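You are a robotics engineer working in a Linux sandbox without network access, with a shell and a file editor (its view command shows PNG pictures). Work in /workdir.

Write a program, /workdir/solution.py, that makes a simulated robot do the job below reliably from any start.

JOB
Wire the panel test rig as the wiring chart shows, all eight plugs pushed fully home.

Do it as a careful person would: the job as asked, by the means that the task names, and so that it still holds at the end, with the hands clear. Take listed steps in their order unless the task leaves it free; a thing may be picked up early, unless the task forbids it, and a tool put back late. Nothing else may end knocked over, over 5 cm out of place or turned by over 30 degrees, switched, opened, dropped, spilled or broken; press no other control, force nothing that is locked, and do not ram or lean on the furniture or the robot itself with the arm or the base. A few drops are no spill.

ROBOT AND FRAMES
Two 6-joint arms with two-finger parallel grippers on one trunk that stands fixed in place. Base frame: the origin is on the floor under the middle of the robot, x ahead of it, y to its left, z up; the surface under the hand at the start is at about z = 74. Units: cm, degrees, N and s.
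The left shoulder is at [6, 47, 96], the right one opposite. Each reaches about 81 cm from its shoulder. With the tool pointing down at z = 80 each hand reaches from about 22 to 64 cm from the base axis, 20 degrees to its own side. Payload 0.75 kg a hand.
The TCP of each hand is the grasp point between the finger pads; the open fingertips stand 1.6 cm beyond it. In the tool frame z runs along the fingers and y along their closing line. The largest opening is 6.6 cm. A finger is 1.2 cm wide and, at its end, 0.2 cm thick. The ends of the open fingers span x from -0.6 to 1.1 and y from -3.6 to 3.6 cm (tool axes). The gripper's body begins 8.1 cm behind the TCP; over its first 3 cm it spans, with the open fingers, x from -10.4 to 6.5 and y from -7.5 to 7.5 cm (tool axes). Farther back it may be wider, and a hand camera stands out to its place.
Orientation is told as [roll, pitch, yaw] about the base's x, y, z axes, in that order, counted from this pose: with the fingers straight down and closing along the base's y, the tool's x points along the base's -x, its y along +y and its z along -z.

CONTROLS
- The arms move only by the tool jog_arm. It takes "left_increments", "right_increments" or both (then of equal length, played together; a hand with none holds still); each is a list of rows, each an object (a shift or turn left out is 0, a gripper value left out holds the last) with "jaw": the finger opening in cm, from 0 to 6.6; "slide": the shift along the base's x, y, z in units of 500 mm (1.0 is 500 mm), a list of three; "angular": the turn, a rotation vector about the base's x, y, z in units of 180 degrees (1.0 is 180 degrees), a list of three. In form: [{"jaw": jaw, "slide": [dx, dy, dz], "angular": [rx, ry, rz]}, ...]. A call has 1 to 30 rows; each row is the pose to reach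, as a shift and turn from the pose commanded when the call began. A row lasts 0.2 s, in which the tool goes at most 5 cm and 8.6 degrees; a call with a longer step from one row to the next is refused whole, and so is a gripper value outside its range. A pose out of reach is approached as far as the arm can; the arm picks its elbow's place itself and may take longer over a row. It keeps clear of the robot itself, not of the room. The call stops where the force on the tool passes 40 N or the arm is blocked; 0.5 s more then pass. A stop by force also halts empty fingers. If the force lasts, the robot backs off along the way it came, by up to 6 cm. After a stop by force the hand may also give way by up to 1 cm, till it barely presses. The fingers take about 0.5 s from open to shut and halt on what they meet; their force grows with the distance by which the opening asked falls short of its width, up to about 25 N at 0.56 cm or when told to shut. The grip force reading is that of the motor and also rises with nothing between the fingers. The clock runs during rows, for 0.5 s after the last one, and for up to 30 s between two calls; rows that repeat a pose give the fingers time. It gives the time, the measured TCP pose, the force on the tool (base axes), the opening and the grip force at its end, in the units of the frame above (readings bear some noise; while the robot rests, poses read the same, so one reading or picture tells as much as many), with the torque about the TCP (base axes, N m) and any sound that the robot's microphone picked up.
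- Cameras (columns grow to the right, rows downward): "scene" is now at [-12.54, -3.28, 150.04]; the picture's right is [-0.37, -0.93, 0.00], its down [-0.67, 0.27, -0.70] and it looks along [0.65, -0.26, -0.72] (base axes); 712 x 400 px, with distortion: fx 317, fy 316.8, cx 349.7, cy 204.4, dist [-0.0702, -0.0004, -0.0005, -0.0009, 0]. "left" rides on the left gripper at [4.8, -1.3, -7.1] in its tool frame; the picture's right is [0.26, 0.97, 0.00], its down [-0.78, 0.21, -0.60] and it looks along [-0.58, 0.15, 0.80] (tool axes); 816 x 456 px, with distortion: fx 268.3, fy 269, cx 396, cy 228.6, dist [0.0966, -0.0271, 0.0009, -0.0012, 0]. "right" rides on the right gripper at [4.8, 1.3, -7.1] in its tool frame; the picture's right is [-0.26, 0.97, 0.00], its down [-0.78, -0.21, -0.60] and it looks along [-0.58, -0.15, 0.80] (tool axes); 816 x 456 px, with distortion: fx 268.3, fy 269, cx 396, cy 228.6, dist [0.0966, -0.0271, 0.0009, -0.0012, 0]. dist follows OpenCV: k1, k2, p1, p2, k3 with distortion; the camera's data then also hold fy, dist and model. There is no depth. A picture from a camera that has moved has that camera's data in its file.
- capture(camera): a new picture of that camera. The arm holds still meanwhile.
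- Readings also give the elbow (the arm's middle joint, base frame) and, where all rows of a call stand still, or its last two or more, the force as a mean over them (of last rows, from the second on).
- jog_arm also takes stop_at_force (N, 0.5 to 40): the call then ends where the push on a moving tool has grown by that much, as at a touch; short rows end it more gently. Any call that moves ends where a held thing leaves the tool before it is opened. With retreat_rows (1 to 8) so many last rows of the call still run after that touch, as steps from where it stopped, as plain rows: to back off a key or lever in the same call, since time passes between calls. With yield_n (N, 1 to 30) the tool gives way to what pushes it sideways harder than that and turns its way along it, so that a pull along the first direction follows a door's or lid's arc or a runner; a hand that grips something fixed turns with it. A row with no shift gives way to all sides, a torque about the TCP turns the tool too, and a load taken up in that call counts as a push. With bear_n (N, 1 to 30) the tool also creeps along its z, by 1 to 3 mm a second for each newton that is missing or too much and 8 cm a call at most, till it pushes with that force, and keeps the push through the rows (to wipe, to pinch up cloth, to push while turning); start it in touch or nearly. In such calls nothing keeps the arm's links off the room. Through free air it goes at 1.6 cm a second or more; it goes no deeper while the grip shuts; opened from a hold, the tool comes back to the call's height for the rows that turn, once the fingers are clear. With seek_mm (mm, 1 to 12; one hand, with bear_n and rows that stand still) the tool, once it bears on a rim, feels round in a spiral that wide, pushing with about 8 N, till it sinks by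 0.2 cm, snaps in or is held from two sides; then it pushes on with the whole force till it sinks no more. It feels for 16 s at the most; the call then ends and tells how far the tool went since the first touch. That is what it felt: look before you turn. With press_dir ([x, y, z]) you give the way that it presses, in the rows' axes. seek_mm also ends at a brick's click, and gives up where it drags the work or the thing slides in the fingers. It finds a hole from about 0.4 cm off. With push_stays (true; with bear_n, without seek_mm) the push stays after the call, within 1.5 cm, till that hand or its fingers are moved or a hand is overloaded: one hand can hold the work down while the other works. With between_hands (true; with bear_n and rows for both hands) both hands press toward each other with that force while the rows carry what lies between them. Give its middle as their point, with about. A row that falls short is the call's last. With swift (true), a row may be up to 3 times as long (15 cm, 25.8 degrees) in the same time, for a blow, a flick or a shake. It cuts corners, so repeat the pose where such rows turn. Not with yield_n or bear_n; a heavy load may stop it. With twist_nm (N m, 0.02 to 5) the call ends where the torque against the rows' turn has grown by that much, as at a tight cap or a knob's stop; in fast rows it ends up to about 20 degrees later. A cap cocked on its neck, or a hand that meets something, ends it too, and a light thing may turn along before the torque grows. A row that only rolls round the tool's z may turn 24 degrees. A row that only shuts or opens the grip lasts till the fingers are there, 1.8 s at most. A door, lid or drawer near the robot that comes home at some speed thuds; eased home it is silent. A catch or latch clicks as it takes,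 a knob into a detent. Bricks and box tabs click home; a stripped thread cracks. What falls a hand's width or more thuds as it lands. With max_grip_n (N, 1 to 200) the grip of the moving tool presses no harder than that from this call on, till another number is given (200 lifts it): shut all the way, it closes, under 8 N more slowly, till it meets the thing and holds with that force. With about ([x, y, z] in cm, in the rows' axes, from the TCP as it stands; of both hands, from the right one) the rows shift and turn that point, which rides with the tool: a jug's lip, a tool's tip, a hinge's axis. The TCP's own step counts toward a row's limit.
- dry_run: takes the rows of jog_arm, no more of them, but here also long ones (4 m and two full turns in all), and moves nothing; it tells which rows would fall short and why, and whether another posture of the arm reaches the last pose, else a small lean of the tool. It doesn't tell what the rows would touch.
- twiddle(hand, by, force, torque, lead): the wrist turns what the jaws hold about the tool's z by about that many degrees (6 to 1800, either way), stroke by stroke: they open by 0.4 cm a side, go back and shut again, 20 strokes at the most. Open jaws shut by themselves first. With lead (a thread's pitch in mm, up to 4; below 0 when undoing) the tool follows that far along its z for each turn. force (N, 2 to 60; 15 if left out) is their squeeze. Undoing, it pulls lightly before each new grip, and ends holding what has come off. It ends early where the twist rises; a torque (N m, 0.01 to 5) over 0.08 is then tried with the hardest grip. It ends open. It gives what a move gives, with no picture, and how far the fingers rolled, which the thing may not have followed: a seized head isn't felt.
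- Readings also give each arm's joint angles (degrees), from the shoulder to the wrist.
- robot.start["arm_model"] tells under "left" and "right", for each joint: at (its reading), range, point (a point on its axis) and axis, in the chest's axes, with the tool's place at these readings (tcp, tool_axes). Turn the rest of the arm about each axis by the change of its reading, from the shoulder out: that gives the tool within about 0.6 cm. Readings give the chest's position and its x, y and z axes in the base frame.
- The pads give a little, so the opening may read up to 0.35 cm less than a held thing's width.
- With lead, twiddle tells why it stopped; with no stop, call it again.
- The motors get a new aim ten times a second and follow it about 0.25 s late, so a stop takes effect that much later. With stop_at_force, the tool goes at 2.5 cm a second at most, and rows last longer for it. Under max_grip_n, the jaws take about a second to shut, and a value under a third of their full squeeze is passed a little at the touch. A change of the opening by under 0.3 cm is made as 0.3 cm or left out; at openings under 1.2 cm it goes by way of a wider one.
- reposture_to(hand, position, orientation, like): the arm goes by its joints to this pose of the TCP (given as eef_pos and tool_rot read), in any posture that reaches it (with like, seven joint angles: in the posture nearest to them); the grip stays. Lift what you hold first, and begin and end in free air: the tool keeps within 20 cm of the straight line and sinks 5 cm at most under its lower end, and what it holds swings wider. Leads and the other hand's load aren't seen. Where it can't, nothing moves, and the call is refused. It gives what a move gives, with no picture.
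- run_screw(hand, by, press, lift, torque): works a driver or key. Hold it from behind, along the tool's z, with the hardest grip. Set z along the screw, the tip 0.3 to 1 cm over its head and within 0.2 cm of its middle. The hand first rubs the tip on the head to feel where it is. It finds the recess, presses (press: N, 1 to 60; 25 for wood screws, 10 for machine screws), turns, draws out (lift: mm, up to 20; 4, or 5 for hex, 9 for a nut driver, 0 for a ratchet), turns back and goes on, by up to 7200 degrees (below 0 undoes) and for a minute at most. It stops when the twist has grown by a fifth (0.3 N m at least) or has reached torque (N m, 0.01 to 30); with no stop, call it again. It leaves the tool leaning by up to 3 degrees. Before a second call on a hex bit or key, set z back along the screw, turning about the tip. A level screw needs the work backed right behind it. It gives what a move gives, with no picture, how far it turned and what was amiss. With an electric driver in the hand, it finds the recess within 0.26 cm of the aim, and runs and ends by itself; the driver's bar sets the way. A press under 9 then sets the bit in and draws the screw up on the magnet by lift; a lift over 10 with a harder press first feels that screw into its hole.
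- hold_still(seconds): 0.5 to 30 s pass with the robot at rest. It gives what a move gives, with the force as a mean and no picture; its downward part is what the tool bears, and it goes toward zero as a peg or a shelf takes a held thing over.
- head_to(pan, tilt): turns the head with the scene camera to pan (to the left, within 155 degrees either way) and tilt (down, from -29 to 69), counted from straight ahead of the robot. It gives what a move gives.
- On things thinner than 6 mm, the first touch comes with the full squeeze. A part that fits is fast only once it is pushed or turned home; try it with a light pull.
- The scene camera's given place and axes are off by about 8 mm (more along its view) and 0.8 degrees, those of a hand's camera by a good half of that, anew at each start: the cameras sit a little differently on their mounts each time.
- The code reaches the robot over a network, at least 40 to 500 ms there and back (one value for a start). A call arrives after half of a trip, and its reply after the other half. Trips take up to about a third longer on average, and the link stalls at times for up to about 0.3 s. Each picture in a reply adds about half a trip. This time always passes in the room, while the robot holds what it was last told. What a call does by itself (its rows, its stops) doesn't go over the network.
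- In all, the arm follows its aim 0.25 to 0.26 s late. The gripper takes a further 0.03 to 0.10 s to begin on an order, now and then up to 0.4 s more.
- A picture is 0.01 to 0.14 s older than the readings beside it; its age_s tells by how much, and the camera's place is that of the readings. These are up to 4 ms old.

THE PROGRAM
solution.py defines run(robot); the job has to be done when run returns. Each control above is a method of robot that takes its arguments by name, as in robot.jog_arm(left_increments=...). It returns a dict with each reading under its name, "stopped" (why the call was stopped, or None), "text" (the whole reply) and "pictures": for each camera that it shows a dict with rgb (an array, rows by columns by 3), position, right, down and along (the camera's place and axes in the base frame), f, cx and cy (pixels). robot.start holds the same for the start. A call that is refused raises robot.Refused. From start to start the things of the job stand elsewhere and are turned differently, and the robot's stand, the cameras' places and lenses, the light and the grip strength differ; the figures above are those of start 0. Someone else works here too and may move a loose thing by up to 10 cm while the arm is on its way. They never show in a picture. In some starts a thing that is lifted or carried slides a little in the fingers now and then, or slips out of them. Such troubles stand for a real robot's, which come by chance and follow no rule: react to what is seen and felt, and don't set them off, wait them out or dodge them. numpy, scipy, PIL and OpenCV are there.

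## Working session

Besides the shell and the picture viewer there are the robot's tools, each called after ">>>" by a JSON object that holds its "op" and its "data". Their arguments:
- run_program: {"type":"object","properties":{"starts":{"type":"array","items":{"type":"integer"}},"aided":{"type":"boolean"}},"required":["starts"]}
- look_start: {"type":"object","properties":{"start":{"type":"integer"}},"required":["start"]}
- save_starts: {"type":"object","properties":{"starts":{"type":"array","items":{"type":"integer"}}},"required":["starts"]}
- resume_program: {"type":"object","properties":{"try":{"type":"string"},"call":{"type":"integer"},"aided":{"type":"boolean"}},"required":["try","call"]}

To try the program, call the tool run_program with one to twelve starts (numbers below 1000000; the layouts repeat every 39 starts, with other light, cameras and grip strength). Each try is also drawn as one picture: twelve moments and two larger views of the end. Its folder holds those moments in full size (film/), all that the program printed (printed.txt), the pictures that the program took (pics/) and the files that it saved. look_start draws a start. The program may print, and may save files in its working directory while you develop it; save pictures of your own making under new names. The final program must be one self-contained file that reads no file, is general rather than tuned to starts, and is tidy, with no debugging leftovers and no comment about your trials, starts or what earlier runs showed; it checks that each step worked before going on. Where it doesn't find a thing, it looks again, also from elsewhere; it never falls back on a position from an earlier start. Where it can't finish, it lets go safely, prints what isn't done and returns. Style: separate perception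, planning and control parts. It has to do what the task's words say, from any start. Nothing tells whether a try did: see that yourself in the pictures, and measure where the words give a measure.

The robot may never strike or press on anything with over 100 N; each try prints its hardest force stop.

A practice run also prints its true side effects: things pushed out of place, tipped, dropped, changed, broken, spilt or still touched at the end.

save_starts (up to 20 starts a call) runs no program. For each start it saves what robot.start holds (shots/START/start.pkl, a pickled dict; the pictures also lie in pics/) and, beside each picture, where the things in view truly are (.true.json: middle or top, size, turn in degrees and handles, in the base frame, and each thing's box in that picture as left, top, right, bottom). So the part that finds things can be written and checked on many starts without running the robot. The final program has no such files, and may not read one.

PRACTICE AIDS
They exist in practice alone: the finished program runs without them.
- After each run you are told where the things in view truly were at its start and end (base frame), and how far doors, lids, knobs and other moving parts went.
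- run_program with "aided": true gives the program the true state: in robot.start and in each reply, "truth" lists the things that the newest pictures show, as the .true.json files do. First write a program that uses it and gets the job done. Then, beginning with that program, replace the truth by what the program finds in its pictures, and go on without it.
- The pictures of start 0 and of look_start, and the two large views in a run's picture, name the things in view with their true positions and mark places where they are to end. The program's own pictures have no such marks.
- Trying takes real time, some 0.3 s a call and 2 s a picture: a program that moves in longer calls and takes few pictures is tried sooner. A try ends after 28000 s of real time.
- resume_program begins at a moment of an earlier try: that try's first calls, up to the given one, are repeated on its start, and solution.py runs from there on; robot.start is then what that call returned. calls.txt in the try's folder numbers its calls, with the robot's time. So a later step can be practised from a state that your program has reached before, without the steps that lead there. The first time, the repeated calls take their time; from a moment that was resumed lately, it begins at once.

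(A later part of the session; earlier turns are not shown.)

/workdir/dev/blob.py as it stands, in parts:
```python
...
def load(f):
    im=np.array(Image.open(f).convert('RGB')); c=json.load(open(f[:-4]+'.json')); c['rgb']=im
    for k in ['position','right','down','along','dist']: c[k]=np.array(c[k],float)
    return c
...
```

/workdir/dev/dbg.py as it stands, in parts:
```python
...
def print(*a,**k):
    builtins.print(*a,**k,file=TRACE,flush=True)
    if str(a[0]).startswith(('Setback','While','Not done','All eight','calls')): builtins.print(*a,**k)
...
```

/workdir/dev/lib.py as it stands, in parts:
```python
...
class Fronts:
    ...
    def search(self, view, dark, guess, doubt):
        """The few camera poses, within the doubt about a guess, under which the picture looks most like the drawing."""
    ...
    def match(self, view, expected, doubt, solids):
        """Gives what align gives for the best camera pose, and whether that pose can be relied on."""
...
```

>>> {"op": "run_program", "data": {"starts": [82,73,88,89,90,94,100,105], "aided": true}}

```text
start 82: the program ran to its end; ended at 911 s after 399 calls; force stops 0; side effects: none; picture: runs/025_start82/film.png
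truly, at the start (base frame, cm): blue signal lead middle [28.5, 20.5, 75.3]; blue plug middle [38.8, 24.7, 75.6], turned -92.0 degrees; blue plug middle [38.6, 15.7, 75.6], turned -91.0 degrees; red power lead middle [28.1, 2.5, 75.3]; red plug middle [38.4, 6.7, 75.6], turned -92.0 degrees; red plug middle [38.1, -2.3, 75.6], turned -91.0 degrees; white lamp lead middle [27.6, -15.5, 75.3]; white plug middle [37.9, -11.3, 75.6], turned -92.0 degrees; white plug middle [37.6, -20.3, 75.6], turned -92.0 degrees; yellow keypad lead middle [27.1, -33.5, 75.3]; yellow plug middle [37.6, -29.3, 75.6], turned -92.0 degrees; yellow plug middle [37.4, -38.3, 75.6], turned -91.0 degrees; panel test rig middle [36.9, -6.7, 78.3], turned -92.0 degrees; wiring chart middle [67.4, -5.3, 87.3], turned -88.0 degrees
truly, at the end (base frame, cm): blue signal lead middle [35.3, -16.7, 76.4]; blue plug middle [45.2, -8.9, 78.2], turned -91.0 degrees; blue plug middle [44.9, -24.9, 78.2], turned -95.0 degrees; red power lead middle [36.0, 11.3, 76.4]; red plug middle [45.6, 20.4, 78.2], turned -89.0 degrees; red plug middle [45.4, 1.9, 78.2], turned -91.0 degrees; white lamp lead middle [35.4, -22.9, 76.8]; white plug middle [45.2, -14.3, 78.2], turned -91.0 degrees; white plug middle [44.9, -32.1, 78.3], turned -91.0 degrees; yellow keypad lead middle [35.5, 3.6, 76.5]; yellow plug middle [45.7, 10.4, 78.2], turned -91.0 degrees; yellow plug middle [45.6, -3.3, 78.2], turned -91.0 degrees; panel test rig middle [37.7, -7.0, 78.3], turned -91.0 degrees
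All eight plugs are home.
calls 399 MB 176 pics 78 cpu 51 time 910.5

start 73: the program ran to its end; ended at 563 s after 346 calls; force stops 0; side effects: none; picture: runs/025_start73/film.png
truly, at the start (base frame, cm): blue signal lead middle [28.1, 16.2, 75.3]; blue plug middle [38.4, 20.5, 75.6], turned -91.0 degrees; blue plug middle [38.2, 11.5, 75.6], turned -91.0 degrees; red power lead middle [27.8, -1.8, 75.3]; red plug middle [38.1, 2.5, 75.6], turned -91.0 degrees; red plug middle [37.9, -6.5, 75.6], turned -91.0 degrees; white lamp lead middle [27.4, -19.8, 75.3]; white plug middle [37.7, -15.5, 75.6], turned -91.0 degrees; white plug middle [37.5, -24.5, 75.6], turned -91.0 degrees; yellow keypad lead middle [27.0, -37.8, 75.3]; yellow plug middle [37.5, -33.5, 75.6], turned -91.0 degrees; yellow plug middle [37.3, -42.5, 75.6], turned -91.0 degrees; panel test rig middle [36.7, -11.0, 78.3], turned -91.0 degrees; wiring chart middle [69.1, -5.4, 87.3], turned -95.0 degrees
truly, at the end (base frame, cm): blue signal lead middle [34.3, -21.1, 76.5]; blue plug middle [44.2, -13.0, 78.2], turned -90.0 degrees; blue plug middle [43.9, -29.2, 78.2], turned -92.0 degrees; red power lead middle [35.2, 7.2, 76.4]; red plug middle [44.9, 16.3, 78.2], turned -90.0 degrees; red plug middle [44.5, -2.2, 78.2], turned -92.0 degrees; white lamp lead middle [34.3, -26.9, 76.8]; white plug middle [44.1, -18.4, 78.2], turned -91.0 degrees; white plug middle [43.7, -36.2, 78.3], turned -92.0 degrees; yellow keypad lead middle [34.6, -0.4, 76.5]; yellow plug middle [44.9, 6.3, 78.2], turned -91.0 degrees; yellow plug middle [44.6, -7.4, 78.2], turned -91.0 degrees; panel test rig middle [36.8, -11.0, 78.3], turned -91.0 degrees
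All eight plugs are home.
calls 346 MB 179 pics 74 cpu 49 time 562.8

start 88: the program ran to its end; ended at 700 s after 396 calls; force stops 0; side effects: none; picture: runs/025_start88/film.png
truly, at the start (base frame, cm): blue signal lead middle [30.2, 11.1, 75.3]; blue plug middle [40.5, 15.2, 75.6], turned -92.0 degrees; blue plug middle [40.2, 6.3, 75.6], turned -92.0 degrees; red power lead middle [29.7, -7.0, 75.3]; red plug middle [40.0, -2.7, 75.6], turned -92.0 degrees; red plug middle [39.7, -11.7, 75.6], turned -92.0 degrees; white lamp lead middle [29.1, -24.9, 75.3]; white plug middle [39.4, -20.7, 75.6], turned -92.0 degrees; white plug middle [39.2, -29.7, 75.6], turned -92.0 degrees; yellow keypad lead middle [28.6, -42.9, 75.3]; yellow plug middle [39.2, -38.7, 75.6], turned -92.0 degrees; yellow plug middle [38.9, -47.7, 75.6], turned -92.0 degrees; panel test rig middle [38.5, -16.2, 78.3], turned -92.0 degrees; wiring chart middle [68.8, -14.4, 87.3], turned -88.0 degrees
truly, at the end (base frame, cm): blue signal lead middle [36.7, -26.3, 76.5]; blue plug middle [46.6, -18.4, 78.2], turned -91.0 degrees; blue plug middle [46.3, -34.5, 78.2], turned -93.0 degrees; red power lead middle [37.5, 1.8, 76.4]; red plug middle [47.2, 10.9, 78.2], turned -91.0 degrees; red plug middle [46.8, -7.6, 78.2], turned -91.0 degrees; white lamp lead middle [36.8, -32.3, 76.8]; white plug middle [46.5, -23.8, 78.2], turned -91.0 degrees; white plug middle [46.2, -41.6, 78.3], turned -91.0 degrees; yellow keypad lead middle [36.9, -5.8, 76.6]; yellow plug middle [47.2, 0.9, 78.2], turned -91.0 degrees; yellow plug middle [47.0, -12.8, 78.2], turned -91.0 degrees; panel test rig middle [39.1, -16.4, 78.3], turned -91.0 degrees
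All eight plugs are home.
calls 396 MB 179 pics 78 cpu 55 time 700.2

start 89: the program ran to its end; ended at 731 s after 356 calls; force stops 0; side effects: none; picture: runs/025_start89/film.png
truly, at the start (base frame, cm): blue signal lead middle [23.7, 14.5, 75.3]; blue plug middle [33.8, 19.0, 75.6], turned -90.0 degrees; blue plug middle [33.8, 10.0, 75.6], turned -90.0 degrees; red power lead middle [23.7, -3.5, 75.3]; red plug middle [33.9, 1.0, 75.6], turned -90.0 degrees; red plug middle [33.9, -8.0, 75.6], turned -90.0 degrees; white lamp lead middle [23.7, -21.5, 75.3]; white plug middle [33.9, -17.0, 75.6], turned -90.0 degrees; white plug middle [33.9, -26.0, 75.6], turned -90.0 degrees; yellow keypad lead middle [23.7, -39.5, 75.3]; yellow plug middle [34.1, -35.0, 75.6], turned -90.0 degrees; yellow plug middle [34.1, -44.0, 75.6], turned -90.0 degrees; panel test rig middle [32.8, -12.5, 78.3], turned -90.0 degrees; wiring chart middle [60.8, -21.2, 87.3], turned -92.0 degrees
truly, at the end (base frame, cm): blue signal lead middle [30.7, -22.5, 76.5]; blue plug middle [40.5, -14.3, 78.2], turned -90.0 degrees; blue plug middle [40.5, -30.5, 78.2], turned -91.0 degrees; red power lead middle [30.9, 5.7, 76.4]; red plug middle [40.4, 15.0, 78.2], turned -89.0 degrees; red plug middle [40.5, -3.5, 78.2], turned -90.0 degrees; white lamp lead middle [30.9, -28.4, 76.8]; white plug middle [40.5, -19.7, 78.2], turned -90.0 degrees; white plug middle [40.5, -37.5, 78.3], turned -90.0 degrees; yellow keypad lead middle [30.5, -1.7, 76.6]; yellow plug middle [40.7, 5.0, 78.2], turned -90.0 degrees; yellow plug middle [40.7, -8.7, 78.2], turned -90.0 degrees; panel test rig middle [32.9, -12.5, 78.3], turned -90.0 degrees; wiring chart middle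 [60.8, -21.2, 87.3], turned -92.0 degrees
All eight plugs are home.
calls 356 MB 177 pics 77 cpu 53 time 730.8

start 90: the program ran to its end; ended at 672 s after 383 calls; force stops 0; side effects: none; picture: runs/025_start90/film.png
truly, at the start (base frame, cm): blue signal lead middle [29.2, 16.2, 75.3]; blue plug middle [39.5, 20.5, 75.6], turned -91.0 degrees; blue plug middle [39.3, 11.5, 75.6], turned -91.0 degrees; red power lead middle [28.8, -1.8, 75.3]; red plug middle [39.1, 2.5, 75.6], turned -91.0 degrees; red plug middle [38.9, -6.5, 75.6], turned -91.0 degrees; white lamp lead middle [28.4, -19.8, 75.3]; white plug middle [38.7, -15.5, 75.6], turned -91.0 degrees; white plug middle [38.5, -24.5, 75.6], turned -91.0 degrees; yellow keypad lead middle [28.1, -37.8, 75.3]; yellow plug middle [38.6, -33.5, 75.6], turned -91.0 degrees; yellow plug middle [38.4, -42.5, 75.6], turned -91.0 degrees; panel test rig middle [37.8, -11.0, 78.3], turned -91.0 degrees; wiring chart middle [67.3, -15.1, 87.3], turned -88.0 degrees
truly, at the end (base frame, cm): blue signal lead middle [35.7, -21.1, 76.5]; blue plug middle [45.6, -13.1, 78.2], turned -90.0 degrees; blue plug middle [45.4, -29.2, 78.2], turned -92.0 degrees; red power lead middle [36.4, 7.2, 76.4]; red plug middle [46.1, 16.2, 78.2], turned -90.0 degrees; red plug middle [45.8, -2.2, 78.2], turned -92.0 degrees; white lamp lead middle [35.8, -27.0, 76.8]; white plug middle [45.6, -18.4, 78.2], turned -91.0 degrees; white plug middle [45.3, -36.2, 78.3], turned -91.0 degrees; yellow keypad lead middle [35.9, -0.6, 76.5]; yellow plug middle [46.2, 6.2, 78.2], turned -91.0 degrees; yellow plug middle [46.0, -7.4, 78.2], turned -91.0 degrees; panel test rig middle [38.1, -11.1,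 78.3], turned -91.0 degrees
All eight plugs are home.
calls 383 MB 179 pics 75 cpu 50 time 671.7

start 94: the program ran to its end; ended at 597 s after 341 calls; force stops 0; side effects: none; picture: runs/025_start94/film.png
truly, at the start (base frame, cm): blue signal lead middle [29.8, 14.5, 75.3]; blue plug middle [40.1, 18.7, 75.6], turned -92.0 degrees; blue plug middle [39.9, 9.7, 75.6], turned -91.0 degrees; red power lead middle [29.3, -3.5, 75.3]; red plug middle [39.7, 0.7, 75.6], turned -92.0 degrees; red plug middle [39.4, -8.3, 75.6], turned -91.0 degrees; white lamp lead middle [28.9, -21.5, 75.3]; white plug middle [39.2, -17.3, 75.6], turned -92.0 degrees; white plug middle [38.9, -26.3, 75.6], turned -91.0 degrees; yellow keypad lead middle [28.4, -39.5, 75.3]; yellow plug middle [38.9, -35.3, 75.6], turned -92.0 degrees; yellow plug middle [38.7, -44.3, 75.6], turned -91.0 degrees; panel test rig middle [38.2, -12.7, 78.3], turned -92.0 degrees; wiring chart middle [68.9, -17.0, 87.3], turned -95.0 degrees
truly, at the end (base frame, cm): blue signal lead middle [35.8, -22.8, 76.5]; blue plug middle [45.8, -14.8, 78.2], turned -91.0 degrees; blue plug middle [45.3, -30.9, 78.2], turned -92.0 degrees; red power lead middle [36.8, 5.5, 76.4]; red plug middle [46.6, 14.5, 78.2], turned -91.0 degrees; red plug middle [46.1, -3.9, 78.2], turned -92.0 degrees; white lamp lead middle [35.8, -28.6, 76.6]; white plug middle [45.6, -20.1, 78.2], turned -91.0 degrees; white plug middle [45.1, -37.9, 78.2], turned -92.0 degrees; yellow keypad lead middle [36.2, -2.0, 76.7]; yellow plug middle [46.5, 4.6, 78.2], turned -91.0 degrees; yellow plug middle [46.2, -9.1, 78.2], turned -92.0 degrees; panel test rig middle [38.3, -12.7, 78.3], turned -92.0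 degrees
All eight plugs are home.
calls 341 MB 178 pics 74 cpu 53 time 597.2

start 100: the program ran to its end; ended at 589 s after 353 calls; force stops 0; side effects: none; picture: runs/025_start100/film.png
truly, at the start (base frame, cm): blue signal lead middle [23.7, 14.5, 75.3]; blue plug middle [33.8, 19.0, 75.6], turned -90.0 degrees; blue plug middle [33.8, 10.0, 75.6], turned -90.0 degrees; red power lead middle [23.7, -3.5, 75.3]; red plug middle [33.9, 1.0, 75.6], turned -90.0 degrees; red plug middle [33.9, -8.0, 75.6], turned -90.0 degrees; white lamp lead middle [23.7, -21.5, 75.3]; white plug middle [33.9, -17.0, 75.6], turned -90.0 degrees; white plug middle [33.9, -26.0, 75.6], turned -90.0 degrees; yellow keypad lead middle [23.7, -39.5, 75.3]; yellow plug middle [34.1, -35.0, 75.6], turned -90.0 degrees; yellow plug middle [34.1, -44.0, 75.6], turned -90.0 degrees; panel test rig middle [32.8, -12.5, 78.3], turned -90.0 degrees; wiring chart middle [63.8, -16.0, 87.3], turned -89.0 degrees
truly, at the end (base frame, cm): blue signal lead middle [30.6, -22.6, 76.5]; blue plug middle [40.4, -14.3, 78.2], turned -89.0 degrees; blue plug middle [40.4, -30.5, 78.2], turned -90.0 degrees; red power lead middle [30.9, 5.7, 76.4]; red plug middle [40.4, 15.0, 78.2], turned -89.0 degrees; red plug middle [40.4, -3.5, 78.2], turned -90.0 degrees; white lamp lead middle [30.8, -28.4, 76.7]; white plug middle [40.4, -19.7, 78.2], turned -90.0 degrees; white plug middle [40.4, -37.5, 78.2], turned -90.0 degrees; yellow keypad lead middle [30.5, -1.6, 76.6]; yellow plug middle [40.6, 5.0, 78.2], turned -90.0 degrees; yellow plug middle [40.6, -8.7, 78.2], turned -90.0 degrees; panel test rig middle [32.8, -12.5, 78.3], turned -90.0 degrees
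All eight plugs are home.
calls 353 MB 178 pics 77 cpu 53 time 588.8

start 105: the program ran to its end; ended at 650 s after 357 calls; force stops 0; side effects: none; picture: runs/025_start105/film.png
truly, at the start (base frame, cm): blue signal lead middle [24.0, 10.6, 75.3]; blue plug middle [34.0, 15.3, 75.6], turned -89.0 degrees; blue plug middle [34.3, 6.3, 75.6], turned -88.0 degrees; red power lead middle [24.4, -7.4, 75.3]; red plug middle [34.5, -2.7, 75.6], turned -89.0 degrees; red plug middle [34.7, -11.7, 75.6], turned -88.0 degrees; white lamp lead middle [24.9, -25.4, 75.3]; white plug middle [35.0, -20.6, 75.6], turned -89.0 degrees; white plug middle [35.2, -29.6, 75.6], turned -88.0 degrees; yellow keypad lead middle [25.4, -43.4, 75.3]; yellow plug middle [35.7, -38.6, 75.6], turned -89.0 degrees; yellow plug middle [35.9, -47.6, 75.6], turned -88.0 degrees; panel test rig middle [33.8, -16.2, 78.3], turned -89.0 degrees; wiring chart middle [63.9, -10.1, 87.3], turned -92.0 degrees
truly, at the end (base frame, cm): blue signal lead middle [32.1, -26.3, 76.5]; blue plug middle [41.6, -17.8, 78.2], turned -88.0 degrees; blue plug middle [42.0, -34.0, 78.2], turned -89.0 degrees; red power lead middle [31.5, 1.9, 76.4]; red plug middle [40.8, 11.5, 78.2], turned -88.0 degrees; red plug middle [41.3, -7.0, 78.2], turned -89.0 degrees; white lamp lead middle [32.3, -32.2, 76.7]; white plug middle [41.7, -23.2, 78.2], turned -88.0 degrees; white plug middle [42.2, -41.0, 78.3], turned -89.0 degrees; yellow keypad lead middle [31.3, -5.5, 76.5]; yellow plug middle [41.3, 1.5, 78.2], turned -88.0 degrees; yellow plug middle [41.7, -12.2, 78.2], turned -88.0 degrees; panel test rig middle [34.0, -16.2, 78.3], turned -88.0 degrees
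All eight plugs are home.
calls 357 MB 182 pics 77 cpu 52 time 649.9
```

```bash
cd /workdir && cat > dev/odd.sh <<'E'
#!/bin/bash
# odd.sh RUN : like brief.sh, but only what is unusual
/workdir/dev/brief.sh $1 | sed -E 's/ [rbwy][LR](\/[0-9]+)?\([-0-9,]*\)>\([-0-9,]*\)/./g; s/\([-0-9,]*\)!(\{B\})?\[ok [0-9]+st (1[0-9]|2[0-6])N -?0\.[01][0-9]\*\]/\1/g' | grep -v -E "All eight|calls |^$"
E
chmod +x dev/odd.sh; dev/odd.sh 025; grep -h " brace" runs/025*/trace.txt
```

```text
== 025_start100
 rR wR.... bR bR rL.... yR yR wR
== 025_start105
 rR wR.... bR bR rL.... yR yR wR
== 025_start73
 rR(-6,4,0)![ok 6st 27N -0.00*] wR.... bR bR rL... yR yL wR
== 025_start82
 rL wR.... bR(-5,-2,-10)![ok 9st 30N 0.88]{B}[ok 0st 1N -0.06] bR{B} rL(-6,13,-8)!{B}[ok 9st 30N 0.10*]... yR{B} yL{B} wR(-6,-14,4)!{B}[ok 7st 28N 0.07*]<insp -0.14 q1.00>
== 025_start88
 rR wR.... bR(-5,-3,-12)![ok 8st 24N 0.69]{B}[ok 6st 14N 0.09*] bR{B} rL{B}... yR{B} yR wR{B}
== 025_start89
 rR wR.... bR bR rL.... yR yR wR(-6,-13,3)![ok 7st 28N 0.09*]
== 025_start90
 rR wR... bR bR(-13,-10,-38)![ok 8st 26N 0.16]<insp -0.20 q1.00>{B}[ok 7st 23N 0.11*] rL{B}... yR{B} yL{B} wR{B}
== 025_start94
 rR wR.... bR bR rL... yR yR wR
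   #156 brace (-8.67 17.93 0.02 | -179.6 10.6 -179.9) [-7.8  7.5 23.2]
   #183 brace (-8.68 20.10 0.02 | -179.8 10.8 -179.7) [-7.1  7.2 21.9]
   #215 brace (-8.72 2.29 0.01 | 179.2 10.8 -179.7) [ -7.4 -11.2  22.2]
   #290 brace (-9.10 32.27 0.09 | 179.8 10.0 -179.7) [-8.9  5.  21.8]
   #323 brace (-11.40 -10.38 -0.08 | -179.8 10.4 179.8) [-7.6 -8.2 23.1]
   #357 brace (-8.87 13.78 0.10 | -179.4 10.4 179.7) [-7.   8.5 22.6]
   #154 brace (-8.58 17.46 0.10 | -178.9 11.0 -180.0) [-6.3  9.1 22.7]
   #188 brace (-8.47 19.80 0.11 | -178.9 11.2 179.6) [-7.5 10.4 22.7]
   #222 brace (-8.73 1.90 0.08 | 179.7 10.5 179.9) [-8.4 -7.5 23.8]
   #295 brace (-8.92 31.96 0.14 | -179.6 10.5 -179.7) [-8.2  6.8 22.3]
   #355 brace (-8.53 21.54 0.15 | -178.9 11.0 179.9) [-5.9  8.5 22.7]
   #168 brace (-8.65 17.86 -0.06 | -179.6 10.7 179.9) [-6.4  8.2 22.4]
   #202 brace (-8.71 1.21 0.11 | 179.4 11.0 179.8) [-7.1 -6.3 21.7]
   #275 brace (-8.76 31.91 -0.02 | -179.2 10.9 -179.6) [-5.6  4.9 20.9]
   #309 brace (-9.10 -21.12 0.02 | 179.9 9.8 -179.8) [-10.3  -3.9  24.2]
   #342 brace (-8.69 13.62 0.11 | -178.9 11.0 -180.0) [-6.7  9.1 22.1]
```

```bash
cd /workdir && for s in 82 88 90; do echo == $s; grep -A24 "MOVE blue right.*-18.00" runs/025_start$s/trace.txt | grep -E "held ch|press|inspect|took" | cut -c1-230; grep "inspect blue (.* -1[78]\.[0-9]* 3" runs/025_start$s/trace.txt | tail -1; python3 - <<E
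import pickle
L=pickle.load(open('runs/025_start$s/log.pkl','rb'))
print([i for i,(n,k,o) in enumerate(L) if o.get('heard')])
E
done
```

```text
== 82
   #128 took gap 2.48 held [ 0.    0.07  0.   -0.06  0.   -0.15]
   held change [ 0.26 -0.84  0.14  0.01  0.01 -0.02] plug (-2.56 -18.47 2.74 | -0.2 -0.4 -0.3) TRUE (-5.53 2.22 0.60|35 90) (-3.90 -18.44 2.80|1 90)
   creep (-1.32 -17.92 3.21)   creep (-1.12 -17.99 3.10)   creep (-0.80 -17.95 3.18)   before press (-0.80 -17.95 3.18 | -0.4 -0.0 0.0) F 8
   #145 press True -0.75/8 -0.61/7 -0.53/12 -0.51/15 -0.44/19 -0.34/23 -0.12/24 -0.03/30 0.84/22 0.88/-2 (0.88 -18.06 3.41 | 0.3 -0.7 -0.1) 2.48
   inspect blue (-0.06 -17.99 3.19 | 0.8 0.2 -0.5) q1.00 TRUE (-5.49 2.16 0.60|40 90) (-1.44 -17.87 3.30|0 87)
   #162 took gap 2.48 held [ 0.    0.7   0.   -0.47  0.   -0.19]
   before press (-0.06 -18.05 3.19 | 0.9 0.2 -1.1) F 1
   #163 press True -0.06/1 (-0.06 -18.05 3.19 | 0.9 0.1 -1.0) 2.48
   inspect blue (-0.07 -18.02 3.20 | 0.3 0.2 0.3) q1.00 TRUE (-5.49 2.16 0.60|40 90) (-1.44 -17.97 3.30|1 88)
   inspect blue (-0.00 -1.80 3.20 | -0.6 -0.1 -0.0) q1.00 TRUE (-1.42 -1.77 3.20|0 91) (-1.44 -17.77 3.20|-4 91)
[33, 60, 162, 194, 230, 302, 336, 370]
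== 88
   #127 took gap 2.49 held [ 0.    0.18  0.   -0.28  0.   -0.21]
   held change [-0.03 -0.65  0.14  0.02 -0.   -0.07] plug (-2.70 -18.28 2.64 | -0.2 0.1 0.1) TRUE (-5.74 2.51 0.60|35 90) (-4.01 -18.24 2.70|0 89)
   creep (-1.22 -18.01 3.19)   creep (-1.10 -18.06 3.11)   creep (-0.76 -17.94 3.18)   before press (-0.76 -17.94 3.18 | 0.0 0.3 0.0) F 8
   #143 press True -0.67/4 -0.64/11 -0.51/10 -0.47/16 -0.41/18 -0.30/24 0.01/20 0.69/22 0.69/-1 (0.69 -18.07 3.41 | 0.3 -0.6 0.1) 2.49
   inspect blue (-0.07 -17.99 3.18 | 1.0 0.4 -0.5) q1.00 TRUE (-5.79 2.46 0.60|40 90) (-1.64 -17.98 3.30|-1 87)
   #161 took gap 2.49 held [ 0.    0.08  0.   -0.02  0.   -0.08]
   before press (-0.07 -17.95 3.18 | 1.0 0.4 -0.4) F -2
   #168 press True -0.06/4 -0.06/5 -0.05/9 -0.04/12 -0.04/14 0.08/11* 0.09/-2 (0.09 -18.00 3.17 | 0.1 -0.4 0.5) 2.49
   inspect blue (0.01 -18.00 3.19 | -0.5 0.2 -0.2) q1.00 TRUE (-5.79 2.36 0.60|41 90) (-1.44 -17.97 3.30|0 88)
   inspect blue (-0.01 -1.81 3.20 | 0.4 -0.0 0.4) q1.00 TRUE (-1.42 -1.87 3.20|0 91) (-1.44 -17.97 3.20|-2 91)
[34, 61, 167, 201, 234, 307, 335, 367]
== 90
   #141 took gap 2.51 held [ 0.    0.08  0.   -0.08  0.    0.1 ]
   held change [ 0.52  0.96 -0.35 -0.06 -0.01 -0.08] plug (-2.66 -18.38 2.83 | -0.1 1.2 -0.7) TRUE (-1.42 -1.87 3.30|0 87) (-4.13 -18.42 2.90|-1 89)
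   creep (-1.36 -17.94 3.26)   creep (-0.92 -18.06 3.20)   creep (-0.76 -17.96 3.16)   before press (-0.76 -17.96 3.16 | 0.2 -0.0 -0.0) F 8
   #157 press True -0.74/6 -0.72/10 -0.62/12 -0.54/12 -0.41/16 -0.38/21 -0.36/26 0.17/22 0.16/2 (0.16 -18.03 3.47 | 0.2 -0.7 0.2) 2.51
   inspect blue (-0.20 -18.00 3.19 | 1.4 0.3 -0.3) q1.00 TRUE (-1.42 -1.87 3.30|1 88) (-1.74 -17.98 3.30|0 87)
   #174 took gap 2.51 held [ 0.    0.16  0.   -0.19  0.   -0.02]
   before press (-0.20 -17.88 3.19 | 1.8 0.3 -0.5) F 4
   #182 press True -0.20/6 -0.18/7 -0.19/13 -0.16/14 -0.11/17 -0.06/17 0.11/23* 0.11/1 (0.11 -17.94 3.27 | -0.2 -0.1 0.7) 2.51
   inspect blue (0.05 -17.99 3.19 | 1.0 0.3 -0.2) q1.00 TRUE (-1.42 -1.87 3.20|1 89) (-1.44 -17.97 3.30|0 87)
   inspect blue (-0.03 -17.97 3.20 | 1.9 -0.1 -0.8) q0.99 TRUE (-1.42 -1.87 3.20|1 91) (-1.34 -17.97 3.20|-1 91)
[33, 60, 127, 181, 215, 288, 321, 354]
```

```bash
cd /workdir && cat > dev/t38.py <<'E'
import glob,re,os,collections,numpy as np,sys,pickle
T=collections.defaultdict(list)
for d in sorted(glob.glob('runs/02[1-9]_*')+glob.glob('runs/03*')):
    if not os.path.exists(d+'/log.pkl') or '024_start82' in d: continue
    if len(sys.argv)>1 and d[5:8]<sys.argv[1]: continue
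    L=pickle.load(open(d+'/log.pkl','rb'))
    f=d+'/trace.txt' if os.path.exists(d+'/trace.txt') else d+'/printed.txt'
    for l in open(f):
        if l.startswith('MOVE'):
            g=re.match(r'MOVE (\w+) (\w+) lean (\d+) .* -> \((\S+) (\S+) \S+ \| (\S+) ',l)
            if g: key=(g[1],float(g[5]),g[2])
        elif ' press ' in l and '#' in l:
            t=re.findall(r'(-?\d+\.\d+)/(-?\d+)(\*?)',l); n=int(re.search(r'#(\d+)',l)[1])
            if float(t[0][0])>-.55 or len(t)<3: continue
            p=[float(a) for a in re.search(r'\((\S+) (\S+) (\S+) \| (\S+) (\S+) (\S+)\)',l).groups()]
            s=key[2]; F=np.array([L[i][2][s+'_force'] for i in (n-2,n-1)]).mean(0); dz=L[n-1][2][s+'_eef_pos'][2]-L[n][2][s+'_eef_pos'][2]
            pk=max(int(a[1]) for a in t)
            T[key].append((pk,'*' in l,p[1]-key[1],p[2]-3.2+dz,p[4],p[5],*F))
np.set_printoptions(suppress=True,precision=2,linewidth=200)
print('key n | peak dy dz pitch yaw Fx Fy Fz')
for k in sorted(T):
    A=np.array(T[k],float); hard=(A[:,0]>26)|(A[:,1]==0)
    print(k,'easy',(~hard).sum(),A[~hard].mean(0)[[0,2,3,4,5,6,7,8]],'sd',A[~hard].std(0)[[2,3]])
    for a in A[hard]: print('        hard',a[[0,1,2,3,4,5,6,7,8]])
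E
python3 dev/t38.py
```

```text
key n | peak dy dz pitch yaw Fx Fy Fz
('blue', -18.0, 'right') easy 29 [ 19.9   -0.01   0.08  -0.35  -0.01 -18.54  -2.35  -3.38] sd [0.02 0.06]
        hard [ 30.     1.    -0.01   0.17  -0.1    0.1  -24.75  -1.3   -3.7 ]
        hard [ 31.     1.     0.01   0.15  -0.1    0.   -25.7   -2.9   -3.35]
        hard [ 30.     1.    -0.02   0.19   0.     0.2  -24.95  -1.2   -2.75]
        hard [ 30.     0.    -0.06   0.25  -0.7   -0.1  -25.65  -4.95  -6.  ]
        hard [ 24.     0.    -0.07   0.25  -0.6    0.1  -20.65  -2.1   -9.9 ]
        hard [ 26.     0.    -0.03   0.33  -0.7    0.2  -24.    -3.2   -5.45]
('blue', -1.8, 'right') easy 32 [ 21.72  -0.02   0.08  -0.33  -0.11 -20.42  -5.22  -2.32] sd [0.02 0.05]
        hard [10.    0.   -0.09  0.   -0.4   0.1  -7.65  5.75 -7.85]
        hard [ 6.    0.   -0.6   0.01  0.3  -0.1  -4.65  7.   -7.95]
        hard [ 35.     0.     0.06   0.16   0.1    0.   -30.85 -10.25   0.05]
        hard [ 35.     0.     0.04   0.07  -0.2    0.1  -33.2   -9.75   1.6 ]
        hard [ 30.     0.     0.06   0.3   -0.3    0.1  -29.8   -9.8   -0.2 ]
        hard [ 34.     0.     0.     0.2   -0.2    0.1  -27.95  -4.85  -6.3 ]
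        hard [ 32.     1.    -0.01   0.17   0.    -0.1  -27.8   -5.8   -5.  ]
('red', 9.0, 'left') easy 3 [ 21.67   0.    -0.01  -0.4    0.2  -20.53   8.98  -1.72] sd [0.02 0.02]
('red', 9.0, 'right') easy 31 [ 20.52   0.01   0.03  -0.33  -0.06 -19.52  -7.64  -0.78] sd [0.02 0.03]
        hard [ 27.     1.     0.02   0.01  -0.     0.2  -22.05 -10.95   0.05]
('red', 27.5, 'left') easy 26 [ 20.88   0.     0.08  -0.4    0.14 -19.86   5.    -3.61] sd [0.04 0.08]
        hard [ 23.     0.     0.08   0.6   -1.     0.3  -22.1    4.3   -5.3 ]
        hard [ 22.     0.     0.1    0.37  -1.1    0.2  -20.1    4.2   -7.5 ]
        hard [ 29.     1.    -0.01   0.07  -0.5    0.1  -23.95   5.85  -7.  ]
        hard [ 30.     1.    -0.07   0.27  -0.4   -0.1  -28.4    5.95  -3.1 ]
('red', 27.5, 'right') easy 7 [ 21.     0.04   0.03  -0.47  -0.11 -19.48  -9.15   0.75] sd [0.02 0.02]
('white', -25.0, 'right') easy 33 [ 20.61  -0.     0.09  -0.42  -0.   -19.17  -1.17  -3.2 ] sd [0.02 0.07]
        hard [ 16.     0.    -0.02   0.03  -0.1    0.1  -16.2    1.15  -4.3 ]
        hard [ 12.     0.     0.03  -0.07  -0.6   -0.4  -11.1   -2.1   -4.65]
        hard [ 28.     1.    -0.01   0.23   0.1    0.2  -23.65  -3.6   -4.65]
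        hard [ 28.     1.    -0.02   0.22  -0.2    0.1  -24.05  -2.65  -4.65]
('white', -7.2, 'right') easy 35 [ 19.89   0.01   0.06  -0.37  -0.04 -18.77  -4.33  -2.93] sd [0.02 0.05]
        hard [ 16.     0.     0.01   0.02  -0.2   -0.2  -15.25  -2.25  -6.35]
('yellow', 3.8, 'left') easy 1 [ 24.    -0.01   0.09  -0.2    0.2  -22.95   8.8   -2.25] sd [0. 0.]
('yellow', 3.8, 'right') easy 31 [ 20.29   0.02   0.06  -0.26  -0.14 -19.38  -6.44  -2.71] sd [0.02 0.03]
        hard [ 28.     1.     0.03   0.17  -0.5    0.3  -25.5   -4.95  -2.85]
        hard [ 32.     1.    -0.01   0.15  -0.8    0.3  -31.4   -8.1   -4.85]
        hard [ 32.     1.     0.     0.09   0.2   -0.3  -25.6   -7.45  -3.35]
        hard [ 37.     0.     0.04   0.11  -0.2    0.4  -31.95  -7.7   -1.5 ]
('yellow', 17.5, 'left') easy 8 [ 22.    -0.02   0.05  -0.34   0.14 -20.84   7.61  -2.49] sd [0.03 0.04]
        hard [ 28.     0.     0.15   0.27  -0.9   -0.1  -22.05   2.95 -11.3 ]
        hard [ 30.     0.     0.09   0.28  -1.3   -0.2  -25.8    6.8   -3.25]
('yellow', 17.5, 'right') easy 26 [ 20.77   0.03   0.07  -0.29  -0.14 -19.86  -8.89  -0.66] sd [0.03 0.04]
```

```bash
cd /workdir && cat dev/build.sh && dev/build.sh && wc -l solution.py && sed -n 1,200p solution.py
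```

```text
#!/bin/bash
# build.sh [extra files]: library parts + extras -> solution.py ; library alone -> dev/lib.py
cd /workdir
cat dev/src/[1-5]*.py > dev/lib.py
cat dev/lib.py "$@" > solution.py
python3 -c "import ast;ast.parse(open('solution.py').read())"
1475 solution.py
"""Wires the panel test rig: four leads, eight plugs, each pushed home.

Lengths are in cm.  All work is planned in the rig's frame: the origin is on the board, in
the plane of the four box fronts and in the middle of the rig; x points into the boxes, y to
the left, z up.  A plug's frame has its origin at the front of the body, x along the tip.
"""
import itertools
from collections import Counter, namedtuple
from contextlib import contextmanager
from functools import partial

import cv2
import numpy as np
from scipy.spatial.transform import Rotation


# ======================================================================================
# Geometry
# ======================================================================================

def turn(vector):
    """The rotation matrix of a rotation vector in radians."""
    return cv2.Rodrigues(np.asarray(vector, float))[0]


def frame(rotation=np.eye(3), place=(0, 0, 0)):
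    pose = np.eye(4)
    pose[:3, :3], pose[:3, 3] = rotation, place
    return pose


def posed(place=(0, 0, 0), roll=0.0, pitch=0.0, yaw=0.0):
    """A pose from a place and turns about the fixed x, y and z axes, in degrees."""
    return frame(Rotation.from_euler("xyz", [roll, pitch, yaw], degrees=True).as_matrix(), place)


def inverse(pose):
    return frame(pose[:3, :3].T, -pose[:3, :3].T @ pose[:3, 3])


def carried(pose, points):
    return np.asarray(points) @ pose[:3, :3].T + pose[:3, 3]


def shifted(pose, shift):
    return frame(pose[:3, :3], pose[:3, 3] + shift)


def nudged(pose, step):
    """The pose turned about its own origin by step[:3] and shifted by step[3:]."""
    return frame(turn(step[:3]) @ pose[:3, :3], pose[:3, 3] + step[3:])


def offset(pose, origin):
    """The step that nudges origin onto pose."""
    spin = Rotation.from_matrix(pose[:3, :3] @ origin[:3, :3].T).as_rotvec()
    return np.r_[spin, pose[:3, 3] - origin[:3, 3]]


def apart(pose, other):
    return np.linalg.norm(pose[:3, 3] - other[:3, 3])


def hinge(axis, point, angle):
    rotation = turn(axis * angle)
    return frame(rotation, point - rotation @ point)


def heading(pose):
    """Where the pose's x axis points, in degrees about z."""
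    return np.degrees(np.arctan2(pose[1, 0], pose[0, 0]))


def spread(degrees, lengths):
    """The covariance of a pose step from its standard deviations."""
    return np.diag(np.r_[np.radians(degrees) * np.ones(3), np.asarray(lengths) * np.ones(3)] ** 2)


def disc(size):
    return cv2.getStructuringElement(cv2.MORPH_ELLIPSE, (int(size) | 1,) * 2)


def blurred(image, sigma):
    return cv2.GaussianBlur(image, (0, 0), sigma)


def sampled(image, pixels, border=0.0):
    """The image's values at an array of pixel places (rows by columns by 2)."""
    return cv2.remap(image, pixels.astype(np.float32), None, cv2.INTER_LINEAR, borderValue=border)


# ======================================================================================
# The equipment
# ======================================================================================

# Body width and height; the tip's length, width and height; whether the tip is round; the mix of
# red, green and blue in which the plug stands out most; whether the tip stands out in it as well.
Kind = namedtuple("Kind", "width height tip round mix pale")
KINDS = {
    "red": Kind(1.3, 1.3, (1.0, 0.55, 0.55), True, (1.0, -0.6, -0.4), False),
    "yellow": Kind(1.2, 1.2, (1.4, 0.35, 0.35), True, (0.5, 0.5, -1.0), False),
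    "blue": Kind(2.6, 1.2, (0.9, 1.7, 0.48), False, (-0.3, -0.7, 1.0), False),
    "white": Kind(1.6, 1.2, (0.9, 0.9, 0.75), False, (1.3, 0.0, -0.95), True),
}
BODY_LENGTH, BODY_ROUNDING = 2.8, 0.3
SLEEVE_LENGTH, SLEEVE_RADII = 1.0, (0.37, 0.255)
MIDDLE = posed((-BODY_LENGTH / 2, 0, 0))

# The wiring chart: the two sockets that each lead joins, with their y, the left one first.
CHART = {
    "red": (("supply OUT", 27.5), ("tester DC IN", 9.0)),
    "yellow": (("keypad OUT", 17.5), ("tester KEYS", 3.8)),
    "blue": (("tester SIGNAL", -1.8), ("panel SIGNAL", -18.0)),
    "white": (("tester LAMP", -7.2), ("panel LAMP", -25.0)),
}
SOCKET_HEIGHT = 3.2
SOCKET_SIZES = {"red": (0.66, 0.66), "yellow": (0.44, 0.44), "blue": (1.9, 0.6), "white": (1.04, 0.84)}
BOX_HEIGHT = 7.6

# The print on the box fronts: text, y of its middle, z of its foot, height of its letters.
LABELS = (
    ("12 V SUPPLY", 27.5, 6.41, 0.69), ("OUT", 27.5, 4.45, 0.943),
    ("KEYPAD", 17.5, 5.89, 0.816), ("OUT", 17.5, 4.44, 0.943),
    ("PANEL TESTER", 1.0, 6.47, 0.572), ("DC IN", 8.98, 4.45, 0.943), ("KEYS", 3.8, 4.45, 0.943),
    ("SIGNAL", -1.8, 4.565, 0.708), ("LAMP", -7.2, 4.445, 0.943),
    ("TEST PANEL", -21.49, 5.955, 0.698), ("SIGNAL", -18.0, 4.555, 0.708), ("LAMP", -25.0, 4.435, 0.943),
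)

# Its bold sans-serif letters, 50 units high: the advance, then the outlines.
FONT = {
    " ": (20.2,),
    "1": (40.4, "17,50 5,42 5,35 17,42 17,8 5,8 5,1 37,1 37,8 26,8 26,50"),
    "2": (40.4, "10,49 5,44 4,38 12,37 16,43 23,43 27,37 23,30 6,14 3,7 3,1 37,1 37,8 14,8 17,14 33,28 36,38 "
                "33,47 25,51 16,51"),
    "A": (52.5, "19,50 1,1 11,1 15,14 35,14 39,1 49,1 31,50", "25,43 32,21 18,21"),
    "C": (52.5, "21,51 11,48 5,40 2,28 3,15 8,7 15,2 26,0 34,1 42,5 49,14 41,17 34,9 27,8 20,9 15,14 12,21 12,33 "
                "17,40 24,43 33,43 40,35 48,38 44,45 38,49 31,51"),
    "D": (52.5, "4,50 4,1 29,1 40,6 45,13 48,21 48,32 44,41 39,46 30,50",
          "14,43 25,43 34,38 38,27 35,14 27,8 14,8"),
    "E": (48.5, "4,50 4,1 45,1 45,9 14,9 14,22 41,22 41,30 14,30 14,43 43,43 43,50"),
    "G": (56.5, "15,49 7,44 2,33 2,20 6,9 14,3 24,0 37,1 51,7 51,27 29,27 29,19 42,19 42,12 27,7 17,11 12,26 "
                "17,40 28,44 35,42 41,36 50,39 43,47 35,51 25,51"),
    "I": (20.2, "4,50 4,1 14,1 14,50"),
    "K": (52.5, "49,50 37,50 14,28 14,50 4,50 4,1 14,1 14,19 20,24 39,1 51,1 27,30"),
    "L": (44.4, "4,50 4,1 41,1 41,9 14,9 14,50"),
    "M": (60.5, "4,50 4,1 13,1 13,40 25,1 33,1 45,40 45,1 54,1 54,50 41,50 29,13 18,50"),
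    "N": (52.5, "4,50 4,1 13,1 13,39 34,1 47,1 47,50 38,50 38,12 16,50"),
    "O": (56.5, "17,50 8,45 4,36 2,25 4,14 10,5 19,1 30,0 39,2 46,7 51,16 53,27 50,38 44,46 37,50 27,51",
          "23,43 33,43 41,36 42,21 36,9 22,8 14,16 12,30 16,39"),
    "P": (48.5, "4,50 4,1 14,1 14,18 33,19 41,24 45,34 42,45 31,50", "14,43 29,43 35,38 34,30 29,26 14,26"),
    "R": (52.5, "3,50 3,1 13,1 13,21 26,20 38,1 49,1 36,22 44,28 47,36 43,46 34,50",
          "13,43 31,43 36,39 36,33 32,28 13,28"),
    "S": (48.5, "14,50 8,48 4,43 4,32 11,25 31,20 35,15 32,9 25,8 16,9 11,15 1,13 7,4 14,1 26,0 35,2 42,7 45,16 "
                "42,23 36,28 16,32 13,38 19,44 28,43 33,38 43,39 38,48 30,51"),
    "T": (44.4, "0,50 0,43 16,43 16,1 26,1 26,43 42,43 42,50"),
    "U": (52.5, "47,50 37,50 37,16 33,9 26,8 18,9 14,15 14,50 4,50 4,14 10,4 18,1 29,0 37,2 44,7 47,16"),
    "V": (48.5, "0,50 18,1 29,1 47,50 36,50 23,9 10,50"),
    "Y": (48.5, "45,50 34,50 23,29 11,50 0,50 18,21 18,1 28,1 28,21"),
}
KERNING = {"PA": -5.4, "LY": -6.7, "L ": -1.3}

# One finger in the tool frame, with y counted outward from half the opening: the corners of
# its wedge (the first three are its tip), and the round knuckle above it.
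WEDGE = np.array([[-0.2, 0, 1.56], [0.776, 0, 1.585], [0.754, 0.166, 1.662],
                  [-2.576, 0.67, -5.04], [2.631, 0.574, -4.498], [1.86, 2.527, -3.686]])
KNUCKLE = np.array([[1.66 + 1.03 * np.cos(a), y, -4.94 + 1.03 * np.sin(a)]
                    for a in np.linspace(0, 2 * np.pi, 12, endpoint=False) for y in (2.1, 2.7)]
                   + [[x, y, -7.0] for x in (-2.6, 2.0) for y in (0.8, 2.7)])
FINGERTIP = np.array([0.29, 0.0, 1.6])
FINGERS_DOWN = frame(np.diag([-1.0, 1.0, -1.0]))
WIDE_OPEN = 6.6
SIDES = {"left": 1, "right": -1}
WRIST = 20.0                        # behind the TCP
PLATE_FRONT = 18.0                  # of the plate that the arms stand on, in the base frame


def nominal_mount(side):
    """The hand camera in the tool frame, as drawn."""
    sign = SIDES[side]
    along = np.array([-0.577, 0.153 * sign, 0.802])
    right = np.array([0.256 * sign, 0.967, 0.0])
    left_vectors, _, right_vectors = np.linalg.svd(np.stack([right, np.cross(along, right), along], 1))
    return frame(left_vectors @ right_vectors, [4.8, -1.3 * sign, -7.1])


def both_fingers(points, gap):
    return [(points + [0, gap / 2, 0]) * [1, sign, 1] for sign in (1, -1)]


HAND = np.concatenate(both_fingers(np.r_[WEDGE, (WEDGE[:3] + WEDGE[3:]) / 2, KNUCKLE], 3.0)
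                      + [list(itertools.product((-10.4, 6.5), (-7.5, 7.5), (-8.1, -11.1)))])
HAND_BACK = np.array([[3, -5.5, -8], [3, 5.5, -8], [3, 0, -15.5]])


def plug_parts(colour):
    """Point clouds whose convex hulls are a plug's body, cable sleeve and tip."""
    kind = KINDS[colour]
    count = np.arange(400) + 0.5
    rise, spin = 1 - count / 200, count * 2.39996
    ball = np.c_[np.sqrt(1 - rise ** 2) * np.cos(spin), np.sqrt(1 - rise ** 2) * np.sin(spin), rise]
```

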